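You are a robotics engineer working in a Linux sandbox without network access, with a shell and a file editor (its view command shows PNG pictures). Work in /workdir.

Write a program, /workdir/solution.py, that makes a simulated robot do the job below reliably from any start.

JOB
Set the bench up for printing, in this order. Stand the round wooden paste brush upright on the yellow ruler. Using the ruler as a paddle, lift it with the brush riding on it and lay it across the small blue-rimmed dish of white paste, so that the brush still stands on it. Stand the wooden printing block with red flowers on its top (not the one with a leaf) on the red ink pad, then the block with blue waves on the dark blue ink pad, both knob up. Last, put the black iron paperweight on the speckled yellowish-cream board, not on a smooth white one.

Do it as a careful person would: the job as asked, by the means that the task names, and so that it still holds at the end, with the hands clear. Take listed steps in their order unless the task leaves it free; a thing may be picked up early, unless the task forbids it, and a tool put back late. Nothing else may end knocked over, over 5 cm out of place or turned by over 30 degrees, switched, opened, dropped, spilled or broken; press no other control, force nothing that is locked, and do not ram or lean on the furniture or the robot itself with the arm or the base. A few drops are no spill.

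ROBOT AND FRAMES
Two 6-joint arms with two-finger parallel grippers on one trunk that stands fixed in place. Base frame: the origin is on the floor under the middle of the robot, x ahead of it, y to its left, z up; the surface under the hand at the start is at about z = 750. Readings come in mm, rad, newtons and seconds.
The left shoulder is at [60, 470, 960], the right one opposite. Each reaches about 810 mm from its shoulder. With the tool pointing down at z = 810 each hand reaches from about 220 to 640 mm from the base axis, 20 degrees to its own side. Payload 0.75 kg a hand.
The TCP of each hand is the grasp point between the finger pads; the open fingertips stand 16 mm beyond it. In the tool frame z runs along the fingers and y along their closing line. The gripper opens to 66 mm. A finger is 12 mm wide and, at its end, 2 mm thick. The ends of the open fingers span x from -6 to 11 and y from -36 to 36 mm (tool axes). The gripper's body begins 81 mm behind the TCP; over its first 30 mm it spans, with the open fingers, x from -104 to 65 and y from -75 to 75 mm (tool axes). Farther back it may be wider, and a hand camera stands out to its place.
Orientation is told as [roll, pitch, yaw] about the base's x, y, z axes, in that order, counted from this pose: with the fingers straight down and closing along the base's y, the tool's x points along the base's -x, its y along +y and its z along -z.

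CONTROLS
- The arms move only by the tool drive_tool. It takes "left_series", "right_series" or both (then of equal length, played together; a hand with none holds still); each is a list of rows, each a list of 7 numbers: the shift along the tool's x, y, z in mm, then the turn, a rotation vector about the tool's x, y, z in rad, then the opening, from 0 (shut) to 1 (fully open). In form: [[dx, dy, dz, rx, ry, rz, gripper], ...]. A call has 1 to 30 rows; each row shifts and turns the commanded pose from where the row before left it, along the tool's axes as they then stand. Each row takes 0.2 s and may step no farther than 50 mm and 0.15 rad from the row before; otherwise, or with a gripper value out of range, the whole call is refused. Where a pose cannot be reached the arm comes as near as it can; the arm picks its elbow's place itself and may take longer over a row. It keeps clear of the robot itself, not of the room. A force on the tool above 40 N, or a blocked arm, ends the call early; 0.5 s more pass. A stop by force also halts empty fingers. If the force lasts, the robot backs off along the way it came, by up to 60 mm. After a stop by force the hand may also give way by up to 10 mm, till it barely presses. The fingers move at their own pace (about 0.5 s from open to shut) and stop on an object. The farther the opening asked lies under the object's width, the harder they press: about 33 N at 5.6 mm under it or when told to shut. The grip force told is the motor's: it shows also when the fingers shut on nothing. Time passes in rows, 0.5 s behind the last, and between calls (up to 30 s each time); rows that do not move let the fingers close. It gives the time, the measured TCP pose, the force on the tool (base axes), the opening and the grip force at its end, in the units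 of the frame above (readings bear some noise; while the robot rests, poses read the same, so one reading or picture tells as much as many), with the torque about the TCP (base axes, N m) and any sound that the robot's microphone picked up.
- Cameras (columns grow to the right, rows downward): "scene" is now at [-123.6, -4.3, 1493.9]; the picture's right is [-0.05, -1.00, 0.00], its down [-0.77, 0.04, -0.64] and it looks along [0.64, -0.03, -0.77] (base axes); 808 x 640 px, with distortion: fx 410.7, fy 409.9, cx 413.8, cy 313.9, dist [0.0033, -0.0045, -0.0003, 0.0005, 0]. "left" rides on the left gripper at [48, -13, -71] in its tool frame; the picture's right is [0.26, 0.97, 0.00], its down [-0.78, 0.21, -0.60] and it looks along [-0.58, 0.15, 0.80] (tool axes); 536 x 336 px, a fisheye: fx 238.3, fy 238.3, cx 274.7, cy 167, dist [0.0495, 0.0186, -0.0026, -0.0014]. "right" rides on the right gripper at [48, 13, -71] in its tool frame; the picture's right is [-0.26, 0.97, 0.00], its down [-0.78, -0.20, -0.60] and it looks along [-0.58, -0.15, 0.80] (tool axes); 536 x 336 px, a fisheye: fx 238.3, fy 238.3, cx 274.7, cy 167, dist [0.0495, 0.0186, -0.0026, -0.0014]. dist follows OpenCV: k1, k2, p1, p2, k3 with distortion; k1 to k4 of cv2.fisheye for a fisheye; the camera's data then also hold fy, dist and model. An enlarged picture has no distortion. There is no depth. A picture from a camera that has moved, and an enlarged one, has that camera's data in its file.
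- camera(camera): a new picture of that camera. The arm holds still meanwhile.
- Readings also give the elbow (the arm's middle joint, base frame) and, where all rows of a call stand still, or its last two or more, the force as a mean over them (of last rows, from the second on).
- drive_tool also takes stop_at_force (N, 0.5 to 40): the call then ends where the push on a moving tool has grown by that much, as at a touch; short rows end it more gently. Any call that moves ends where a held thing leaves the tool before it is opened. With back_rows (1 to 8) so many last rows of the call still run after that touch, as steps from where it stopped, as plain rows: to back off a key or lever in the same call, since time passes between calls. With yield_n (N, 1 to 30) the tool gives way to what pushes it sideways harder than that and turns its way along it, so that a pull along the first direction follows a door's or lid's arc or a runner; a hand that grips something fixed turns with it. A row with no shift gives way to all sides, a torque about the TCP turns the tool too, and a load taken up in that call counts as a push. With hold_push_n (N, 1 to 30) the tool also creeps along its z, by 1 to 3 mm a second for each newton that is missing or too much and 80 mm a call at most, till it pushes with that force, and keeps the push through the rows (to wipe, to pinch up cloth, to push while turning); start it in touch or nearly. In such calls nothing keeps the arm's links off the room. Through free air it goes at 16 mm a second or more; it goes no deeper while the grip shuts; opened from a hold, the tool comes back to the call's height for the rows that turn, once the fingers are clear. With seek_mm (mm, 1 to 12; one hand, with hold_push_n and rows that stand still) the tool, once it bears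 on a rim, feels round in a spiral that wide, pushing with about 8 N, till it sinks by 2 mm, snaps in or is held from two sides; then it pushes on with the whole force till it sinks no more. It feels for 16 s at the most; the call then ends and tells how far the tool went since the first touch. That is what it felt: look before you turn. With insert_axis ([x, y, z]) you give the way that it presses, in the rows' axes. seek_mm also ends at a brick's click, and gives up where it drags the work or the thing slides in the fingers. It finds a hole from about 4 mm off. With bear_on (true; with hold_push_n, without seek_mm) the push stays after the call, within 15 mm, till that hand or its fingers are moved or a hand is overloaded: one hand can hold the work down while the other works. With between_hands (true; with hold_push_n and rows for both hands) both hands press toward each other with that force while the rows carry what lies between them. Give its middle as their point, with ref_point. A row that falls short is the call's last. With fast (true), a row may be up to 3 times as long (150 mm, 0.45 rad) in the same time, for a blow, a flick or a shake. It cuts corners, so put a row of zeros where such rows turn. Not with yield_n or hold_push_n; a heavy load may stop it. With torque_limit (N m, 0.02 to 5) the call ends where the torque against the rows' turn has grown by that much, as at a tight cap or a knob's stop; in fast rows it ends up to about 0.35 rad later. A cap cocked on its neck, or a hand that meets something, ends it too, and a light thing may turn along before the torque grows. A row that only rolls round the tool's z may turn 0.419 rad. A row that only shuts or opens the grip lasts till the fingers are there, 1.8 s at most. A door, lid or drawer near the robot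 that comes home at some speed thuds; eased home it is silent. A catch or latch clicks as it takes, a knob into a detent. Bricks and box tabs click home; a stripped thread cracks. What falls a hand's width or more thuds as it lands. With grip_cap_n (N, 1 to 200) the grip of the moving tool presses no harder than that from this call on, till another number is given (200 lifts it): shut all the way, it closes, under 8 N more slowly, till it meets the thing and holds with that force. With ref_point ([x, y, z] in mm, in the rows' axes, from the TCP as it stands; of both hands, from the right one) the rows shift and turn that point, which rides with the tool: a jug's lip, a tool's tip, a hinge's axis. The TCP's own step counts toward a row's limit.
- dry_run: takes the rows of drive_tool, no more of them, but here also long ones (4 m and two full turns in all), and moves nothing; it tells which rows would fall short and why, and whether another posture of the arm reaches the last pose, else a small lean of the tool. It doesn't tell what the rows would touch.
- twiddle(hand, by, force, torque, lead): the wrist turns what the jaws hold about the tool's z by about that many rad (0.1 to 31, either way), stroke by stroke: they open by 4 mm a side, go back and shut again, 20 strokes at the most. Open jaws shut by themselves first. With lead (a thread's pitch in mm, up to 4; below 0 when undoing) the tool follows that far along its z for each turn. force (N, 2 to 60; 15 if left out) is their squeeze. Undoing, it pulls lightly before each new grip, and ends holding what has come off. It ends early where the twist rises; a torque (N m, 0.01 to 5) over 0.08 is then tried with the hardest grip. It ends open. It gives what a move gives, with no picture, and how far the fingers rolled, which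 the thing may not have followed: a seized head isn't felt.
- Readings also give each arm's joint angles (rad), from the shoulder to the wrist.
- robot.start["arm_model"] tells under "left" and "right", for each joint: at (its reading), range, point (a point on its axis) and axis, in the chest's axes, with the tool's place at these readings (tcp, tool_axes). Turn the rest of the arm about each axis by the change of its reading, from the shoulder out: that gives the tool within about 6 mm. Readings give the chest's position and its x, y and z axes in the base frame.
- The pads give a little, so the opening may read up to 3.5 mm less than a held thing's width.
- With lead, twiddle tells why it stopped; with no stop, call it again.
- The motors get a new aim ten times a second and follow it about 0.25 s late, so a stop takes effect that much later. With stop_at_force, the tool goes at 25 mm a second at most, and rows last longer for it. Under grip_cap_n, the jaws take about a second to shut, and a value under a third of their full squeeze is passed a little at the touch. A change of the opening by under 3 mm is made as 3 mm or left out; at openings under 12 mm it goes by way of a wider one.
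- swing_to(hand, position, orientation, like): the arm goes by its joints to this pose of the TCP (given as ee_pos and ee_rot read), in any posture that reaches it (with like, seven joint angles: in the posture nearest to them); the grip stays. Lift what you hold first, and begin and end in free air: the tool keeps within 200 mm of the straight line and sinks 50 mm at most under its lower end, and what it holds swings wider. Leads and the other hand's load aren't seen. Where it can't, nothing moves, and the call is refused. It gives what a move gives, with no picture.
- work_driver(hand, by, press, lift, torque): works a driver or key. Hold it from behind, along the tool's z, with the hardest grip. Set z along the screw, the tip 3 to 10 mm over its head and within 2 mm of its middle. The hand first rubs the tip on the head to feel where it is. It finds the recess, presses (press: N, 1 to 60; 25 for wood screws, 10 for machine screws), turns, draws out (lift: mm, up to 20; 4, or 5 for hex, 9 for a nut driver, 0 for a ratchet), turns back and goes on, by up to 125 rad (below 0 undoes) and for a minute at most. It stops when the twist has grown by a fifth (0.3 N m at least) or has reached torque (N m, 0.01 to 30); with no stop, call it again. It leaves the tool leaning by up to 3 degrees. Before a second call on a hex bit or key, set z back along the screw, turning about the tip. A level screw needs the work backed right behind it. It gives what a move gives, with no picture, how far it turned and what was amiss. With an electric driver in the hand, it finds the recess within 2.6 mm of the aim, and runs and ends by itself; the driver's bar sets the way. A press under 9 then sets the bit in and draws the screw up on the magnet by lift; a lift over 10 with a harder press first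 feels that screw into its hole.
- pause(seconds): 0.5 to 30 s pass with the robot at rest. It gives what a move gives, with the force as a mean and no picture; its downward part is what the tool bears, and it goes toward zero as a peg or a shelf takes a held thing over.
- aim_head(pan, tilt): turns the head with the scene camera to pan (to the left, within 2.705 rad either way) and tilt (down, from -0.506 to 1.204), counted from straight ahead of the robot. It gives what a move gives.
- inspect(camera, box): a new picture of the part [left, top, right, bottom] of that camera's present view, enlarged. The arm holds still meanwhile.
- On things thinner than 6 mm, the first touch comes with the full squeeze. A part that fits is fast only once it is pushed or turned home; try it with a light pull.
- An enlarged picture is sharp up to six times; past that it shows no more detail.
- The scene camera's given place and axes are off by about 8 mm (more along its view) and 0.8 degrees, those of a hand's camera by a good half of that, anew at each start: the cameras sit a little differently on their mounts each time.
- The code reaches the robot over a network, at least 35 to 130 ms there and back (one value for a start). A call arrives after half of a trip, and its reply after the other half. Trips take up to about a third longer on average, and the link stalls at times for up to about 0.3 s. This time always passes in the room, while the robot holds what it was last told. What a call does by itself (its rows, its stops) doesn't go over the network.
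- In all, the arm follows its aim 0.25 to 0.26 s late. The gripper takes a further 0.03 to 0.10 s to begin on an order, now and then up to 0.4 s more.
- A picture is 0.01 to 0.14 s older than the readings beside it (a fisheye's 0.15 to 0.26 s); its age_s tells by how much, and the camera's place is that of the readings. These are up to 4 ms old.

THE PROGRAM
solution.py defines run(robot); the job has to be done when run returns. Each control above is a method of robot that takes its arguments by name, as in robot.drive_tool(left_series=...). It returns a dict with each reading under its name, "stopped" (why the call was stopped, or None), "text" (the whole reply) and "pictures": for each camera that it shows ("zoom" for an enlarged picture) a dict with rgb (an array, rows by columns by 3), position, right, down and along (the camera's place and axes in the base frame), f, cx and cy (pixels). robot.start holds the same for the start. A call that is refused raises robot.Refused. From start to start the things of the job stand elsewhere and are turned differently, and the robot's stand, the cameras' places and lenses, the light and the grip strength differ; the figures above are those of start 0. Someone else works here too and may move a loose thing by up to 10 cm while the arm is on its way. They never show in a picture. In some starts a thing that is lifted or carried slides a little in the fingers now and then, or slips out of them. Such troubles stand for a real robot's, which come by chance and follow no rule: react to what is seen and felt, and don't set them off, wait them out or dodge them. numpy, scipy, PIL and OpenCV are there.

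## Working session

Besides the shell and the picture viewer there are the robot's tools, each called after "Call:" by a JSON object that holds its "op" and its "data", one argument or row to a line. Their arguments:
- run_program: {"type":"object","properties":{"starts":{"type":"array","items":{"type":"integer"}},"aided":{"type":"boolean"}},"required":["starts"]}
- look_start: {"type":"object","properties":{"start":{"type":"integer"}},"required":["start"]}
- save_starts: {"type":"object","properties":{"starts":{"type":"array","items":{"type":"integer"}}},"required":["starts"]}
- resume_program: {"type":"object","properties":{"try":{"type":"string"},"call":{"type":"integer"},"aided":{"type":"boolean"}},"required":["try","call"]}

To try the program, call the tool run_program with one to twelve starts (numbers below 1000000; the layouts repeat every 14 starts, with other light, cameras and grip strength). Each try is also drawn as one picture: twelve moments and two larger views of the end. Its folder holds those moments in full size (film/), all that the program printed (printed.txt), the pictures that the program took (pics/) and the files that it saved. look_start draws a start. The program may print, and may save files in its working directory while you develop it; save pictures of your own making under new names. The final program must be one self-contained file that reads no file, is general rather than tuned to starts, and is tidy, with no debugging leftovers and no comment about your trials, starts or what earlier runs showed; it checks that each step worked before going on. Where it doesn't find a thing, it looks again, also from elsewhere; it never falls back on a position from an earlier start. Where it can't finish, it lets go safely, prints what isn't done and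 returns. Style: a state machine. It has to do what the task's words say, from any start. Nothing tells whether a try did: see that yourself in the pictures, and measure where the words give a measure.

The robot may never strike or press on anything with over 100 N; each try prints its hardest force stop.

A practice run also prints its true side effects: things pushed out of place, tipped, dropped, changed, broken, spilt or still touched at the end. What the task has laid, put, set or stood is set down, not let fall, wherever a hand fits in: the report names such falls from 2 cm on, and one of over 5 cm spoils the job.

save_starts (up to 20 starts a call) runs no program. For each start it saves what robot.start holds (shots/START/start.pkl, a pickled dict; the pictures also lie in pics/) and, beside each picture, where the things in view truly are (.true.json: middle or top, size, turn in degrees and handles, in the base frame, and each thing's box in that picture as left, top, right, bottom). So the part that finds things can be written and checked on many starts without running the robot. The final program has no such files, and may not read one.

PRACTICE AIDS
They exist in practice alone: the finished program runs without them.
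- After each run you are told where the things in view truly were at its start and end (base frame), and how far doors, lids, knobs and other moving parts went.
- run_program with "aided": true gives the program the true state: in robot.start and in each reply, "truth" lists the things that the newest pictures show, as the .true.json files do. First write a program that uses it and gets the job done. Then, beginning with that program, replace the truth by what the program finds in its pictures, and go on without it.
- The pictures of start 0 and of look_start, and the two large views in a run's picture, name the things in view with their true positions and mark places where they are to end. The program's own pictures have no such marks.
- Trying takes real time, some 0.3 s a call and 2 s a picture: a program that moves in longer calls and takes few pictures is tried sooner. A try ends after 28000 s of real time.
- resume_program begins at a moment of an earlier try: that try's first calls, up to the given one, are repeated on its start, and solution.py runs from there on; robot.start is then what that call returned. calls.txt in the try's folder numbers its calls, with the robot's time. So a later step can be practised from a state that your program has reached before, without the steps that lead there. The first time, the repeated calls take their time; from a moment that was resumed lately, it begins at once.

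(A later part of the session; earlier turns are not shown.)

Call:
{"op": "run_program", "data": {
  "starts": [15,16,18,19,20,22,23,24,25,26,27],
  "aided": true
}}

```text
start 15: the program ran to its end; ended at 101 s after 57 calls; force stops 0; side effects: none; picture: runs/007_start15/film.png
truly, at the start (base frame, mm): round paste brush middle [422.0, 121.0, 797.0], turned 146.0 degrees; ruler middle [320.0, 18.0, 751.0], turned 95.0 degrees; dish of rice paste middle [450.0, 19.0, 761.0], turned -81.0 degrees; plum printing block middle [337.0, -239.0, 786.0], turned -152.0 degrees; red pigment pad middle [512.0, -306.0, 759.0], turned -140.0 degrees; wave printing block middle [394.0, -116.0, 786.0], turned -99.0 degrees; indigo pigment pad middle [540.0, -110.0, 759.0], turned -90.0 degrees; iron paperweight middle [234.0, 124.0, 770.0], turned -34.0 degrees; rough cream art board middle [415.0, 300.0, 751.0], turned 178.0 degrees; sponge middle [550.0, 165.0, 766.0]; kitchen scale tare button middle [624.0, -125.0, 769.0], slid to -0.0 (shut 0.0, open 2.0); rinsing bowl middle [730.0, 180.0, 784.0], turned -90.0 degrees; blank art board middle [560.0, 460.0, 751.0], turned -92.0 degrees
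truly, at the end (base frame, mm): round paste brush middle [422.0, 121.0, 797.0], turned 146.0 degrees; ruler middle [320.0, 18.0, 751.0], turned 95.0 degrees; dish of rice paste middle [450.0, 19.0, 761.0], turned -81.0 degrees; plum printing block middle [337.0, -239.0, 786.0], turned -152.0 degrees; red pigment pad middle [512.0, -306.0, 759.0], turned -140.0 degrees; wave printing block middle [394.0, -116.0, 786.0], turned -99.0 degrees; indigo pigment pad middle [540.0, -110.0, 759.0], turned -90.0 degrees; iron paperweight middle [234.0, 124.0, 770.0], turned -34.0 degrees; rough cream art board middle [415.0, 300.0, 751.0], turned 178.0 degrees; pink cards in an open sleeve middle [320.0, -550.0, 751.0], turned -90.0 degrees; blue wave gift box lid middle [540.0, -540.0, 779.0], turned -88.0 degrees; blue wave gift box middle [540.0, -540.0, 770.0], turned -88.0 degrees; blank art board middle [560.0, 610.0, 751.0], turned -87.0 degrees; blank art board middle [560.0, 460.0, 751.0], turned -92.0 degrees; wave paper offcut middle [540.0, 725.0, 750.0], turned -6.0 degrees; cream pulp coaster middle [540.0, 820.0, 751.0], turned -85.0 degrees
truly, parts that move: kitchen scale tare button slides from 0 (shut) to 2 (open) mm: -0 at the start, -0 to -0 on the way, -0 at the end; right bench drawer slides from 0 (shut) to 360 (open) mm: 0 at the start, 0 to 0 on the way, 0 at the end; sealer arm turns from -28 (shut) to 0 (open) degrees: -28 at the start, -28 to -28 on the way, -28 at the end; sealer timer dial turns from -60 (shut) to 60 (open) degrees: -60 at the start, -60 to -60 on the way, -60 at the end

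start 16: the program ran to its end; ended at 103 s after 57 calls; force stops 0; side effects: none; picture: runs/007_start16/film.png
truly, at the start (base frame, mm): round paste brush middle [403.0, 55.0, 797.0], turned 14.0 degrees; ruler middle [273.0, -37.0, 751.0], turned -116.0 degrees; dish of rice paste middle [527.0, -22.0, 761.0], turned 171.0 degrees; plum printing block middle [307.0, -309.0, 786.0], turned 2.0 degrees; red pigment pad middle [474.0, -328.0, 759.0], turned 114.0 degrees; wave printing block middle [408.0, -152.0, 786.0], turned -32.0 degrees; indigo pigment pad middle [521.0, -162.0, 759.0], turned 0.0 degrees; iron paperweight middle [327.0, 196.0, 770.0], turned -156.0 degrees; rough cream art board middle [487.0, 259.0, 751.0], turned 163.0 degrees; sponge middle [550.0, 115.0, 766.0]; kitchen scale tare button middle [624.0, -175.0, 769.0], slid to -0.0 (shut 0.0, open 2.0); rinsing bowl middle [730.0, 130.0, 784.0], turned -90.0 degrees; blank art board middle [560.0, 410.0, 751.0], turned -92.0 degrees; kitchen scale middle [710.0, -120.0, 759.0], turned -90.0 degrees; blue wave gift box lid middle [540.0, -590.0, 779.0], turned -88.0 degrees; pink cards in an open sleeve middle [320.0, -600.0, 751.0], turned -90.0 degrees
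truly, at the end (base frame, mm): round paste brush middle [403.0, 55.0, 797.0], turned 14.0 degrees; ruler middle [273.0, -37.0, 751.0], turned -116.0 degrees; dish of rice paste middle [527.0, -22.0, 761.0], turned 171.0 degrees; plum printing block middle [307.0, -309.0, 786.0], turned 2.0 degrees; red pigment pad middle [474.0, -328.0, 759.0], turned 114.0 degrees; wave printing block middle [408.0, -152.0, 786.0], turned -32.0 degrees; indigo pigment pad middle [521.0, -162.0, 759.0], turned 0.0 degrees; iron paperweight middle [327.0, 196.0, 770.0], turned -156.0 degrees; rough cream art board middle [487.0, 259.0, 751.0], turned 163.0 degrees; pink cards in an open sleeve middle [320.0, -600.0, 751.0], turned -90.0 degrees; blue wave gift box lid middle [540.0, -590.0, 779.0], turned -88.0 degrees; blue wave gift box middle [540.0, -590.0, 770.0], turned -88.0 degrees; blank art board middle [560.0, 560.0, 751.0], turned -87.0 degrees; wave paper offcut middle [540.0, 675.0, 750.0], turned -6.0 degrees; blank art board middle [560.0, 410.0, 751.0], turned -92.0 degrees; cream pulp coaster middle [540.0, 770.0, 751.0], turned -85.0 degrees
truly, parts that move: kitchen scale tare button slides from 0 (shut) to 2 (open) mm: -0 at the start, -0 to -0 on the way, -0 at the end; middle bench drawer slides from 0 (shut) to 360 (open) mm: 0 at the start, 0 to 0 on the way, 0 at the end; right bench drawer slides from 0 (shut) to 360 (open) mm: 0 at the start, 0 to 0 on the way, 0 at the end; sealer arm turns from -28 (shut) to 0 (open) degrees: -28 at the start, -28 to -28 on the way, -28 at the end

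start 18: the program ran to its end; ended at 103 s after 57 calls; force stops 0; side effects: none; picture: runs/007_start18/film.png
truly, at the start (base frame, mm): round paste brush middle [458.0, 63.0, 797.0], turned -131.0 degrees; ruler middle [334.0, -134.0, 751.0], turned 101.0 degrees; dish of rice paste middle [468.0, -53.0, 761.0], turned -3.0 degrees; plum printing block middle [408.0, -374.0, 786.0], turned 124.0 degrees; red pigment pad middle [592.0, -300.0, 759.0], turned -19.0 degrees; wave printing block middle [433.0, -206.0, 786.0], turned 171.0 degrees; indigo pigment pad middle [590.0, -160.0, 759.0], turned -90.0 degrees; iron paperweight middle [319.0, 183.0, 770.0], turned -64.0 degrees; rough cream art board middle [604.0, 241.0, 751.0], turned 102.0 degrees; sponge middle [600.0, 115.0, 766.0]; kitchen scale tare button middle [674.0, -175.0, 769.0], slid to -0.0 (shut 0.0, open 2.0); right bench drawer middle [478.0, -364.0, 630.0], slid to 0.0 (shut 0.0, open 360.0); middle bench drawer middle [478.0, 251.0, 630.0], slid to 0.0 (shut 0.0, open 360.0); pink cards in an open sleeve middle [370.0, -600.0, 751.0], turned -90.0 degrees; blue wave gift box lid middle [590.0, -590.0, 779.0], turned -88.0 degrees
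truly, at the end (base frame, mm): round paste brush middle [458.0, 63.0, 797.0], turned -131.0 degrees; ruler middle [334.0, -134.0, 751.0], turned 101.0 degrees; dish of rice paste middle [468.0, -53.0, 761.0], turned -3.0 degrees; plum printing block middle [408.0, -374.0, 786.0], turned 124.0 degrees; red pigment pad middle [592.0, -300.0, 759.0], turned -19.0 degrees; wave printing block middle [433.0, -206.0, 786.0], turned 171.0 degrees; indigo pigment pad middle [590.0, -160.0, 759.0], turned -90.0 degrees; iron paperweight middle [319.0, 183.0, 770.0], turned -64.0 degrees; rough cream art board middle [604.0, 241.0, 751.0], turned 102.0 degrees; pink cards in an open sleeve middle [370.0, -600.0, 751.0], turned -90.0 degrees; blue wave gift box lid middle [590.0, -590.0, 779.0], turned -88.0 degrees; blue wave gift box middle [590.0, -590.0, 770.0], turned -88.0 degrees; blank art board middle [610.0, 560.0, 751.0], turned -87.0 degrees; wave paper offcut middle [590.0, 675.0, 750.0], turned -6.0 degrees; blank art board middle [610.0, 410.0, 751.0], turned -92.0 degrees; right bench drawer middle [478.0, -364.0, 630.0], slid to 0.0 (shut 0.0, open 360.0)
truly, parts that move: kitchen scale tare button slides from 0 (shut) to 2 (open) mm: -0 at the start, -0 to -0 on the way, -0 at the end; right bench drawer slides from 0 (shut) to 360 (open) mm: 0 at the start, 0 to 0 on the way, 0 at the end; middle bench drawer slides from 0 (shut) to 360 (open) mm: 0 at the start, 0 to 0 on the way, 0 at the end; sealer arm turns from -28 (shut) to 0 (open) degrees: -28 at the start, -28 to -28 on the way, -28 at the end

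start 19: the program ran to its end; ended at 104 s after 57 calls; force stops 0; side effects: none; picture: runs/007_start19/film.png
truly, at the start (base frame, mm): round paste brush middle [388.0, 4.0, 797.0], turned -59.0 degrees; ruler middle [309.0, -157.0, 751.0], turned 86.0 degrees; dish of rice paste middle [501.0, -61.0, 761.0], turned 122.0 degrees; plum printing block middle [276.0, -387.0, 786.0], turned -15.0 degrees; red pigment pad middle [442.0, -422.0, 759.0], turned -91.0 degrees; wave printing block middle [396.0, -210.0, 786.0], turned 65.0 degrees; indigo pigment pad middle [521.0, -236.0, 759.0], turned -104.0 degrees; iron paperweight middle [266.0, 103.0, 770.0], turned -106.0 degrees; rough cream art board middle [498.0, 198.0, 751.0], turned 77.0 degrees; kitchen scale tare button middle [624.0, -225.0, 769.0], slid to -0.0 (shut 0.0, open 2.0); sponge middle [550.0, 65.0, 766.0]; blue wave gift box lid middle [540.0, -640.0, 779.0], turned -88.0 degrees; pink cards in an open sleeve middle [320.0, -650.0, 751.0], turned -90.0 degrees; kitchen scale middle [710.0, -170.0, 759.0], turned -90.0 degrees; blue wave gift box middle [540.0, -640.0, 770.0], turned -88.0 degrees
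truly, at the end (base frame, mm): round paste brush middle [388.0, 4.0, 797.0], turned -59.0 degrees; ruler middle [309.0, -157.0, 751.0], turned 86.0 degrees; dish of rice paste middle [501.0, -61.0, 761.0], turned 122.0 degrees; plum printing block middle [276.0, -387.0, 786.0], turned -15.0 degrees; red pigment pad middle [442.0, -422.0, 759.0], turned -91.0 degrees; wave printing block middle [396.0, -210.0, 786.0], turned 65.0 degrees; indigo pigment pad middle [521.0, -236.0, 759.0], turned -104.0 degrees; iron paperweight middle [266.0, 103.0, 770.0], turned -106.0 degrees; rough cream art board middle [498.0, 198.0, 751.0], turned 77.0 degrees; pink cards in an open sleeve middle [320.0, -650.0, 751.0], turned -90.0 degrees; blue wave gift box lid middle [540.0, -640.0, 779.0], turned -88.0 degrees; blue wave gift box middle [540.0, -640.0, 770.0], turned -88.0 degrees; wave paper offcut middle [540.0, 625.0, 750.0], turned -6.0 degrees; blank art board middle [560.0, 510.0, 751.0], turned -87.0 degrees; cream pulp coaster middle [540.0, 720.0, 751.0], turned -85.0 degrees; blank art board middle [560.0, 360.0, 751.0], turned -92.0 degrees
truly, parts that move: kitchen scale tare button slides from 0 (shut) to 2 (open) mm: -0 at the start, -0 to -0 on the way, -0 at the end; right bench drawer slides from 0 (shut) to 360 (open) mm: 0 at the start, 0 to 0 on the way, 0 at the end; middle bench drawer slides from 0 (shut) to 360 (open) mm: 0 at the start, 0 to 0 on the way, 0 at the end

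start 20: the program ran to its end; ended at 101 s after 57 calls; force stops 0; side effects: none; picture: runs/007_start20/film.png
truly, at the start (base frame, mm): round paste brush middle [375.0, -78.0, 797.0], turned -108.0 degrees; ruler middle [311.0, -66.0, 751.0], turned 88.0 degrees; dish of rice paste middle [520.0, -71.0, 761.0], turned -162.0 degrees; plum printing block middle [306.0, -400.0, 786.0], turned -112.0 degrees; red pigment pad middle [527.0, -403.0, 759.0], turned 169.0 degrees; wave printing block middle [391.0, -245.0, 786.0], turned 71.0 degrees; indigo pigment pad middle [540.0, -210.0, 759.0], turned -90.0 degrees; iron paperweight middle [393.0, 56.0, 770.0], turned 33.0 degrees; rough cream art board middle [483.0, 207.0, 751.0], turned 62.0 degrees; sponge middle [550.0, 65.0, 766.0]; kitchen scale tare button middle [624.0, -225.0, 769.0], slid to -0.0 (shut 0.0, open 2.0); blue wave gift box lid middle [540.0, -640.0, 779.0], turned -88.0 degrees; pink cards in an open sleeve middle [320.0, -650.0, 751.0], turned -90.0 degrees; blue wave gift box middle [540.0, -640.0, 770.0], turned -88.0 degrees
truly, at the end (base frame, mm): round paste brush middle [375.0, -78.0, 797.0], turned -108.0 degrees; ruler middle [311.0, -66.0, 751.0], turned 88.0 degrees; dish of rice paste middle [520.0, -71.0, 761.0], turned -162.0 degrees; plum printing block middle [306.0, -400.0, 786.0], turned -112.0 degrees; red pigment pad middle [527.0, -403.0, 759.0], turned 169.0 degrees; wave printing block middle [391.0, -245.0, 786.0], turned 71.0 degrees; indigo pigment pad middle [540.0, -210.0, 759.0], turned -90.0 degrees; iron paperweight middle [393.0, 56.0, 770.0], turned 33.0 degrees; rough cream art board middle [483.0, 207.0, 751.0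], turned 62.0 degrees; pink cards in an open sleeve middle [320.0, -650.0, 751.0], turned -90.0 degrees; blue wave gift box lid middle [540.0, -640.0, 779.0], turned -88.0 degrees; blue wave gift box middle [540.0, -640.0, 770.0], turned -88.0 degrees; wave paper offcut middle [540.0, 625.0, 750.0], turned -6.0 degrees; blank art board middle [560.0, 510.0, 751.0], turned -87.0 degrees; cream pulp coaster middle [540.0, 720.0, 751.0], turned -85.0 degrees; blank art board middle [560.0, 360.0, 751.0], turned -92.0 degrees
truly, parts that move: kitchen scale tare button slides from 0 (shut) to 2 (open) mm: -0 at the start, -0 to -0 on the way, -0 at the end; right bench drawer slides from 0 (shut) to 360 (open) mm: 0 at the start, 0 to 0 on the way, 0 at the end; middle bench drawer slides from 0 (shut) to 360 (open) mm: 0 at the start, 0 to 0 on the way, 0 at the end; sealer arm turns from -28 (shut) to 0 (open) degrees: -28 at the start, -28 to -28 on the way, -28 at the end; sealer timer dial turns from -60 (shut) to 60 (open) degrees: -60 at the start, -60 to -60 on the way, -60 at the end

start 22: the program ran to its end; ended at 102 s after 57 calls; force stops 0; side effects: none; picture: runs/007_start22/film.png
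truly, at the start (base frame, mm): round paste brush middle [415.0, 174.0, 797.0], turned -150.0 degrees; ruler middle [283.0, -113.0, 751.0], turned 81.0 degrees; dish of rice paste middle [448.0, -63.0, 761.0], turned -131.0 degrees; plum printing block middle [268.0, -373.0, 786.0], turned 145.0 degrees; red pigment pad middle [413.0, -357.0, 759.0], turned -160.0 degrees; wave printing block middle [423.0, -237.0, 786.0], turned -92.0 degrees; indigo pigment pad middle [540.0, -210.0, 759.0], turned -90.0 degrees; iron paperweight middle [309.0, 103.0, 770.0], turned -93.0 degrees; rough cream art board middle [555.0, 210.0, 751.0], turned -88.0 degrees; kitchen scale tare button middle [624.0, -225.0, 769.0], slid to -0.0 (shut 0.0, open 2.0); sponge middle [550.0, 65.0, 766.0]; kitchen scale middle [710.0, -170.0, 759.0], turned -90.0 degrees
truly, at the end (base frame, mm): round paste brush middle [415.0, 174.0, 797.0], turned -150.0 degrees; ruler middle [283.0, -113.0, 751.0], turned 81.0 degrees; dish of rice paste middle [448.0, -63.0, 761.0], turned -131.0 degrees; plum printing block middle [268.0, -373.0, 786.0], turned 145.0 degrees; red pigment pad middle [413.0, -357.0, 759.0], turned -160.0 degrees; wave printing block middle [423.0, -237.0, 786.0], turned -92.0 degrees; indigo pigment pad middle [540.0, -210.0, 759.0], turned -90.0 degrees; iron paperweight middle [309.0, 103.0, 770.0], turned -93.0 degrees; rough cream art board middle [555.0, 210.0, 751.0], turned -88.0 degrees; pink cards in an open sleeve middle [320.0, -650.0, 751.0], turned -90.0 degrees; blue wave gift box lid middle [540.0, -640.0, 779.0], turned -88.0 degrees; blue wave gift box middle [540.0, -640.0, 770.0], turned -88.0 degrees; wave paper offcut middle [540.0, 625.0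, 750.0], turned -6.0 degrees; blank art board middle [560.0, 510.0, 751.0], turned -87.0 degrees; cream pulp coaster middle [540.0, 720.0, 751.0], turned -85.0 degrees; blank art board middle [560.0, 360.0, 751.0], turned -92.0 degrees
truly, parts that move: kitchen scale tare button slides from 0 (shut) to 2 (open) mm: -0 at the start, -0 to -0 on the way, -0 at the end; right bench drawer slides from 0 (shut) to 360 (open) mm: 0 at the start, 0 to 0 on the way, 0 at the end

start 23: the program ran to its end; ended at 106 s after 57 calls; force stops 0; side effects: none; picture: runs/007_start23/film.png
truly, at the start (base frame, mm): round paste brush middle [430.0, 211.0, 797.0], turned -34.0 degrees; ruler middle [267.0, -29.0, 751.0], turned -81.0 degrees; dish of rice paste middle [409.0, 18.0, 761.0], turned -179.0 degrees; plum printing block middle [301.0, -327.0, 786.0], turned -174.0 degrees; red pigment pad middle [505.0, -282.0, 759.0], turned -16.0 degrees; wave printing block middle [391.0, -109.0, 786.0], turned 58.0 degrees; indigo pigment pad middle [540.0, -110.0, 759.0], turned -90.0 degrees; iron paperweight middle [301.0, 198.0, 770.0], turned 4.0 degrees; rough cream art board middle [541.0, 309.0, 751.0], turned 94.0 degrees; sponge middle [550.0, 165.0, 766.0]; kitchen scale tare button middle [624.0, -125.0, 769.0], slid to -0.0 (shut 0.0, open 2.0); kitchen scale middle [710.0, -70.0, 759.0], turned -90.0 degrees
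truly, at the end (base frame, mm): round paste brush middle [430.0, 211.0, 797.0], turned -34.0 degrees; ruler middle [267.0, -29.0, 751.0], turned -81.0 degrees; dish of rice paste middle [409.0, 18.0, 761.0], turned -179.0 degrees; plum printing block middle [301.0, -327.0, 786.0], turned -174.0 degrees; red pigment pad middle [505.0, -282.0, 759.0], turned -16.0 degrees; wave printing block middle [391.0, -109.0, 786.0], turned 58.0 degrees; indigo pigment pad middle [540.0, -110.0, 759.0], turned -90.0 degrees; iron paperweight middle [301.0, 198.0, 770.0], turned 4.0 degrees; rough cream art board middle [541.0, 309.0, 751.0], turned 94.0 degrees; pink cards in an open sleeve middle [320.0, -550.0, 751.0], turned -90.0 degrees; blue wave gift box lid middle [540.0, -540.0, 779.0], turned -88.0 degrees; blue wave gift box middle [540.0, -540.0, 770.0], turned -88.0 degrees; blank art board middle [560.0, 610.0, 751.0], turned -87.0 degrees; blank art board middle [560.0, 460.0, 751.0], turned -92.0 degrees; wave paper offcut middle [540.0, 725.0, 750.0], turned -6.0 degrees; cream pulp coaster middle [540.0, 820.0, 751.0], turned -85.0 degrees
truly, parts that move: kitchen scale tare button slides from 0 (shut) to 2 (open) mm: -0 at the start, -0 to -0 on the way, -0 at the end; right bench drawer slides from 0 (shut) to 360 (open) mm: 0 at the start, 0 to 0 on the way, 0 at the end; sealer arm turns from -28 (shut) to 0 (open) degrees: -28 at the start, -28 to -28 on the way, -28 at the end; sealer timer dial turns from -60 (shut) to 60 (open) degrees: -60 at the start, -60 to -60 on the way, -60 at the end

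start 24: the program ran to its end; ended at 106 s after 57 calls; force stops 0; side effects: none; picture: runs/007_start24/film.png
truly, at the start (base frame, mm): round paste brush middle [391.0, 90.0, 797.0], turned 130.0 degrees; ruler middle [320.0, -50.0, 751.0], turned -90.0 degrees; dish of rice paste middle [424.0, -24.0, 761.0], turned 40.0 degrees; plum printing block middle [339.0, -333.0, 786.0], turned 35.0 degrees; red pigment pad middle [494.0, -385.0, 759.0], turned -12.0 degrees; wave printing block middle [388.0, -197.0, 786.0], turned 108.0 degrees; indigo pigment pad middle [521.0, -246.0, 759.0], turned 81.0 degrees; iron paperweight middle [242.0, 181.0, 770.0], turned -178.0 degrees; rough cream art board middle [501.0, 269.0, 751.0], turned -4.0 degrees; sponge middle [550.0, 115.0, 766.0]; rinsing bowl middle [730.0, 130.0, 784.0], turned -90.0 degrees; kitchen scale tare button middle [624.0, -175.0, 769.0], slid to -0.0 (shut 0.0, open 2.0); blank art board middle [560.0, 410.0, 751.0], turned -92.0 degrees; pink cards in an open sleeve middle [320.0, -600.0, 751.0], turned -90.0 degrees; blue wave gift box lid middle [540.0, -590.0, 779.0], turned -88.0 degrees; kitchen scale middle [710.0, -120.0, 759.0], turned -90.0 degrees
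truly, at the end (base frame, mm): round paste brush middle [391.0, 90.0, 797.0], turned 130.0 degrees; ruler middle [320.0, -50.0, 751.0], turned -90.0 degrees; dish of rice paste middle [424.0, -24.0, 761.0], turned 40.0 degrees; plum printing block middle [339.0, -333.0, 786.0], turned 35.0 degrees; red pigment pad middle [494.0, -385.0, 759.0], turned -12.0 degrees; wave printing block middle [388.0, -197.0, 786.0], turned 108.0 degrees; indigo pigment pad middle [521.0, -246.0, 759.0], turned 81.0 degrees; iron paperweight middle [242.0, 181.0, 770.0], turned -178.0 degrees; rough cream art board middle [501.0, 269.0, 751.0], turned -4.0 degrees; pink cards in an open sleeve middle [320.0, -600.0, 751.0], turned -90.0 degrees; blue wave gift box lid middle [540.0, -590.0, 779.0], turned -88.0 degrees; blue wave gift box middle [540.0, -590.0, 770.0], turned -88.0 degrees; blank art board middle [560.0, 560.0, 751.0], turned -87.0 degrees; wave paper offcut middle [540.0, 675.0, 750.0], turned -6.0 degrees; blank art board middle [560.0, 410.0, 751.0], turned -92.0 degrees; cream pulp coaster middle [540.0, 770.0, 751.0], turned -85.0 degrees
truly, parts that move: kitchen scale tare button slides from 0 (shut) to 2 (open) mm: -0 at the start, -0 to -0 on the way, -0 at the end; right bench drawer slides from 0 (shut) to 360 (open) mm: 0 at the start, 0 to 0 on the way, 0 at the end; sealer arm turns from -28 (shut) to 0 (open) degrees: -28 at the start, -28 to -28 on the way, -28 at the end; sealer timer dial turns from -60 (shut) to 60 (open) degrees: -60 at the start, -60 to -60 on the way, -60 at the end

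start 25: the program ran to its end; ended at 101 s after 57 calls; force stops 0; side effects: none; picture: runs/007_start25/film.png
truly, at the start (base frame, mm): round paste brush middle [375.0, 196.0, 797.0], turned 57.0 degrees; ruler middle [328.0, -79.0, 751.0], turned 94.0 degrees; dish of rice paste middle [468.0, -49.0, 761.0], turned -177.0 degrees; plum printing block middle [277.0, -387.0, 786.0], turned 57.0 degrees; red pigment pad middle [533.0, -409.0, 759.0], turned -87.0 degrees; wave printing block middle [377.0, -332.0, 786.0], turned 170.0 degrees; indigo pigment pad middle [540.0, -210.0, 759.0], turned -90.0 degrees; iron paperweight middle [285.0, 184.0, 770.0], turned 90.0 degrees; rough cream art board middle [508.0, 205.0, 751.0], turned 100.0 degrees; sponge middle [550.0, 65.0, 766.0]; kitchen scale tare button middle [624.0, -225.0, 769.0], slid to -0.0 (shut 0.0, open 2.0); blue wave gift box lid middle [540.0, -640.0, 779.0], turned -88.0 degrees; blue wave gift box middle [540.0, -640.0, 770.0], turned -88.0 degrees; sealer arm middle [800.0, -527.0, 894.0], turned to -28.0 degrees (shut -28.0, open 0.0); pink cards in an open sleeve middle [320.0, -650.0, 751.0], turned -90.0 degrees; kitchen scale middle [710.0, -170.0, 759.0], turned -90.0 degrees
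truly, at the end (base frame, mm): round paste brush middle [375.0, 196.0, 797.0], turned 57.0 degrees; ruler middle [328.0, -79.0, 751.0], turned 94.0 degrees; dish of rice paste middle [468.0, -49.0, 761.0], turned -177.0 degrees; plum printing block middle [277.0, -387.0, 786.0], turned 57.0 degrees; red pigment pad middle [533.0, -409.0, 759.0], turned -87.0 degrees; wave printing block middle [377.0, -332.0, 786.0], turned 170.0 degrees; indigo pigment pad middle [540.0, -210.0, 759.0], turned -90.0 degrees; iron paperweight middle [285.0, 184.0, 770.0], turned 90.0 degrees; rough cream art board middle [508.0, 205.0, 751.0], turned 100.0 degrees; pink cards in an open sleeve middle [320.0, -650.0, 751.0], turned -90.0 degrees; blue wave gift box lid middle [540.0, -640.0, 779.0], turned -88.0 degrees; blue wave gift box middle [540.0, -640.0, 770.0], turned -88.0 degrees; wave paper offcut middle [540.0, 625.0, 750.0], turned -6.0 degrees; blank art board middle [560.0, 510.0, 751.0], turned -87.0 degrees; cream pulp coaster middle [540.0, 720.0, 751.0], turned -85.0 degrees; blank art board middle [560.0, 360.0, 751.0], turned -92.0 degrees
truly, parts that move: kitchen scale tare button slides from 0 (shut) to 2 (open) mm: -0 at the start, -0 to -0 on the way, -0 at the end; sealer arm turns from -28 (shut) to 0 (open) degrees: -28 at the start, -28 to -28 on the way, -28 at the end; middle bench drawer slides from 0 (shut) to 360 (open) mm: 0 at the start, 0 to 0 on the way, 0 at the end; right bench drawer slides from 0 (shut) to 360 (open) mm: 0 at the start, 0 to 0 on the way, 0 at the end; sealer timer dial turns from -60 (shut) to 60 (open) degrees: -60 at the start, -60 to -60 on the way, -60 at the end

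start 26: the program ran to its end; ended at 104 s after 57 calls; force stops 0; side effects: none; picture: runs/007_start26/film.png
truly, at the start (base frame, mm): round paste brush middle [428.0, 83.0, 797.0], turned -140.0 degrees; ruler middle [272.0, -119.0, 751.0], turned 89.0 degrees; dish of rice paste middle [445.0, -38.0, 761.0], turned -91.0 degrees; plum printing block middle [338.0, -416.0, 786.0], turned -126.0 degrees; red pigment pad middle [473.0, -357.0, 759.0], turned 8.0 degrees; wave printing block middle [338.0, -273.0, 786.0], turned -93.0 degrees; indigo pigment pad middle [540.0, -160.0, 759.0], turned -90.0 degrees; iron paperweight middle [337.0, 303.0, 770.0], turned -56.0 degrees; rough cream art board middle [561.0, 237.0, 751.0], turned 85.0 degrees; kitchen scale tare button middle [624.0, -175.0, 769.0], slid to -0.0 (shut 0.0, open 2.0); pink cards in an open sleeve middle [320.0, -600.0, 751.0], turned -90.0 degrees; blue wave gift box lid middle [540.0, -590.0, 779.0], turned -88.0 degrees; blue wave gift box middle [540.0, -590.0, 770.0], turned -88.0 degrees; sponge middle [550.0, 115.0, 766.0]; kitchen scale middle [710.0, -120.0, 759.0], turned -90.0 degrees
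truly, at the end (base frame, mm): round paste brush middle [428.0, 83.0, 797.0], turned -140.0 degrees; ruler middle [272.0, -119.0, 751.0], turned 89.0 degrees; dish of rice paste middle [445.0, -38.0, 761.0], turned -91.0 degrees; plum printing block middle [338.0, -416.0, 786.0], turned -126.0 degrees; red pigment pad middle [473.0, -357.0, 759.0], turned 8.0 degrees; wave printing block middle [338.0, -273.0, 786.0], turned -93.0 degrees; indigo pigment pad middle [540.0, -160.0, 759.0], turned -90.0 degrees; iron paperweight middle [337.0, 303.0, 770.0], turned -56.0 degrees; rough cream art board middle [561.0, 237.0, 751.0], turned 85.0 degrees; pink cards in an open sleeve middle [320.0, -600.0, 751.0], turned -90.0 degrees; blue wave gift box lid middle [540.0, -590.0, 779.0], turned -88.0 degrees; blue wave gift box middle [540.0, -590.0, 770.0], turned -88.0 degrees; blank art board middle [560.0, 560.0, 751.0], turned -87.0 degrees; wave paper offcut middle [540.0, 675.0, 750.0], turned -6.0 degrees; blank art board middle [560.0, 410.0, 751.0], turned -92.0 degrees; cream pulp coaster middle [540.0, 770.0, 751.0], turned -85.0 degrees
truly, parts that move: kitchen scale tare button slides from 0 (shut) to 2 (open) mm: -0 at the start, -0 to -0 on the way, -0 at the end; right bench drawer slides from 0 (shut) to 360 (open) mm: 0 at the start, 0 to 0 on the way, 0 at the end; middle bench drawer slides from 0 (shut) to 360 (open) mm: 0 at the start, 0 to 0 on the way, 0 at the end; sealer arm turns from -28 (shut) to 0 (open) degrees: -28 at the start, -28 to -28 on the way, -28 at the end

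start 27: the program ran to its end; ended at 102 s after 57 calls; force stops 0; side effects: none; picture: runs/007_start27/film.png
truly, at the start (base frame, mm): round paste brush middle [426.0, 246.0, 797.0], turned 176.0 degrees; ruler middle [253.0, -37.0, 751.0], turned -111.0 degrees; dish of rice paste middle [406.0, 106.0, 761.0], turned 147.0 degrees; plum printing block middle [256.0, -280.0, 786.0], turned -163.0 degrees; red pigment pad middle [531.0, -298.0, 759.0], turned 46.0 degrees; wave printing block middle [388.0, -140.0, 786.0], turned 93.0 degrees; indigo pigment pad middle [509.0, -123.0, 759.0], turned 64.0 degrees; iron paperweight middle [343.0, 217.0, 770.0], turned 179.0 degrees; rough cream art board middle [547.0, 318.0, 751.0], turned -78.0 degrees; sponge middle [550.0, 165.0, 766.0]; kitchen scale tare button middle [624.0, -125.0, 769.0], slid to -0.0 (shut 0.0, open 2.0)
truly, at the end (base frame, mm): round paste brush middle [426.0, 246.0, 797.0], turned 176.0 degrees; ruler middle [253.0, -37.0, 751.0], turned -111.0 degrees; dish of rice paste middle [406.0, 106.0, 761.0], turned 147.0 degrees; plum printing block middle [256.0, -280.0, 786.0], turned -163.0 degrees; red pigment pad middle [531.0, -298.0, 759.0], turned 46.0 degrees; wave printing block middle [388.0, -140.0, 786.0], turned 93.0 degrees; indigo pigment pad middle [509.0, -123.0, 759.0], turned 64.0 degrees; iron paperweight middle [343.0, 217.0, 770.0], turned 179.0 degrees; rough cream art board middle [547.0, 318.0, 751.0], turned -78.0 degrees; pink cards in an open sleeve middle [320.0, -550.0, 751.0], turned -90.0 degrees; blue wave gift box lid middle [540.0, -540.0, 779.0], turned -88.0 degrees; blue wave gift box middle [540.0, -540.0, 770.0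], turned -88.0 degrees; blank art board middle [560.0, 610.0, 751.0], turned -87.0 degrees; blank art board middle [560.0, 460.0, 751.0], turned -92.0 degrees; wave paper offcut middle [540.0, 725.0, 750.0], turned -6.0 degrees; cream pulp coaster middle [540.0, 820.0, 751.0], turned -85.0 degrees
truly, parts that move: kitchen scale tare button slides from 0 (shut) to 2 (open) mm: -0 at the start, -0 to -0 on the way, -0 at the end; sealer arm turns from -28 (shut) to 0 (open) degrees: -28 at the start, -28 to -28 on the way, -28 at the end; sealer timer dial turns from -60 (shut) to 60 (open) degrees: -60 at the start, -60 to -60 on the way, -60 at the end; right bench drawer slides from 0 (shut) to 360 (open) mm: 0 at the start, 0 to 0 on the way, 0 at the end
```

```bash
cd /workdir; ls; ls dev src runs; cat src/a_head.py
```

```text
dev
pics
runs
shots
solution.py
src
start0
v
dev:
a2.py
a3.py
arm2.py
base.py
cal0.npy
cal3.npy
cal7.npy
calscene.py
e2.py
e3.py
e4.py
e5.py
e6.py
handloc.py
handposes.pkl
mapx.py
mont.py
mont2.py
shapes.py
vis.py

runs:
002_start0
003_start0
003_start3
003_start7
004_start0
004_start3
005_start0
006_start1
007_start15
007_start16
007_start18
007_start19
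007_start20
007_start22
007_start23
007_start24
007_start25
007_start26
007_start27

src:
a_head.py
d_arm.py
"""Set the bench up for printing.

The program is a state machine (class Job). It finds the things with the head
camera, measures the errors of both arms and of all cameras against them, and
then takes up the first step of the job that does not hold, until all do.

Lengths are in mm and angles in rad. A pose is a 4x4 matrix in the base frame.
"""
import itertools
from dataclasses import dataclass, field

import cv2
import numpy as np
from scipy import ndimage
from scipy.spatial.transform import Rotation

TABLE = 750.0
UP = np.array([0.0, 0.0, 1.0])


# ------------------------------------------------------------------ geometry

def turn(vector):
    """Rotation matrix of a rotation vector."""
    return cv2.Rodrigues(np.asarray(vector, float))[0]


def turn_vector(rotation):
    return Rotation.from_matrix(rotation).as_rotvec()


def pose_of(position, rotation):
    pose = np.eye(4)
    pose[:3, :3], pose[:3, 3] = rotation, position
    return pose


def level_pose(position, yaw):
    return pose_of(position, turn(UP * yaw))


def shifted(pose, shift):
    return pose_of(pose[:3, 3] + shift, pose[:3, :3])


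def nudged(pose, change):
    """The pose shifted by change[:3] and turned on the spot by change[3:]."""
    return pose_of(pose[:3, 3] + change[:3], turn(change[3:]) @ pose[:3, :3])


def change_between(start, end):
    """The inverse of nudged."""
    return np.r_[end[:3, 3] - start[:3, 3], turn_vector(end[:3, :3] @ start[:3, :3].T)]


def placed(pose, points):
    return np.asarray(points, float) @ pose[:3, :3].T + pose[:3, 3]


def seen_from(pose, points):
    return (np.asarray(points, float) - pose[:3, 3]) @ pose[:3, :3]


def yaw_of(pose):
    return np.arctan2(pose[1, 0], pose[0, 0])


def wrapped(angle, period=2 * np.pi):
    return (angle + period / 2) % period - period / 2


def unit(vectors):
    return vectors / np.maximum(np.linalg.norm(vectors, axis=-1, keepdims=True), 1e-9)


def heading(angle):
    return np.stack([np.cos(angle), np.sin(angle), np.zeros_like(angle)], -1)


FINGERS_DOWN = np.diag([-1.0, 1.0, -1.0])


def tool_pose(position, yaw, lean=0.0):
    """A hand that faces toward yaw, its fingers tipped forward from straight down by lean."""
    return pose_of(position, turn(UP * yaw) @ turn([0, -lean, 0]) @ FINGERS_DOWN)
```

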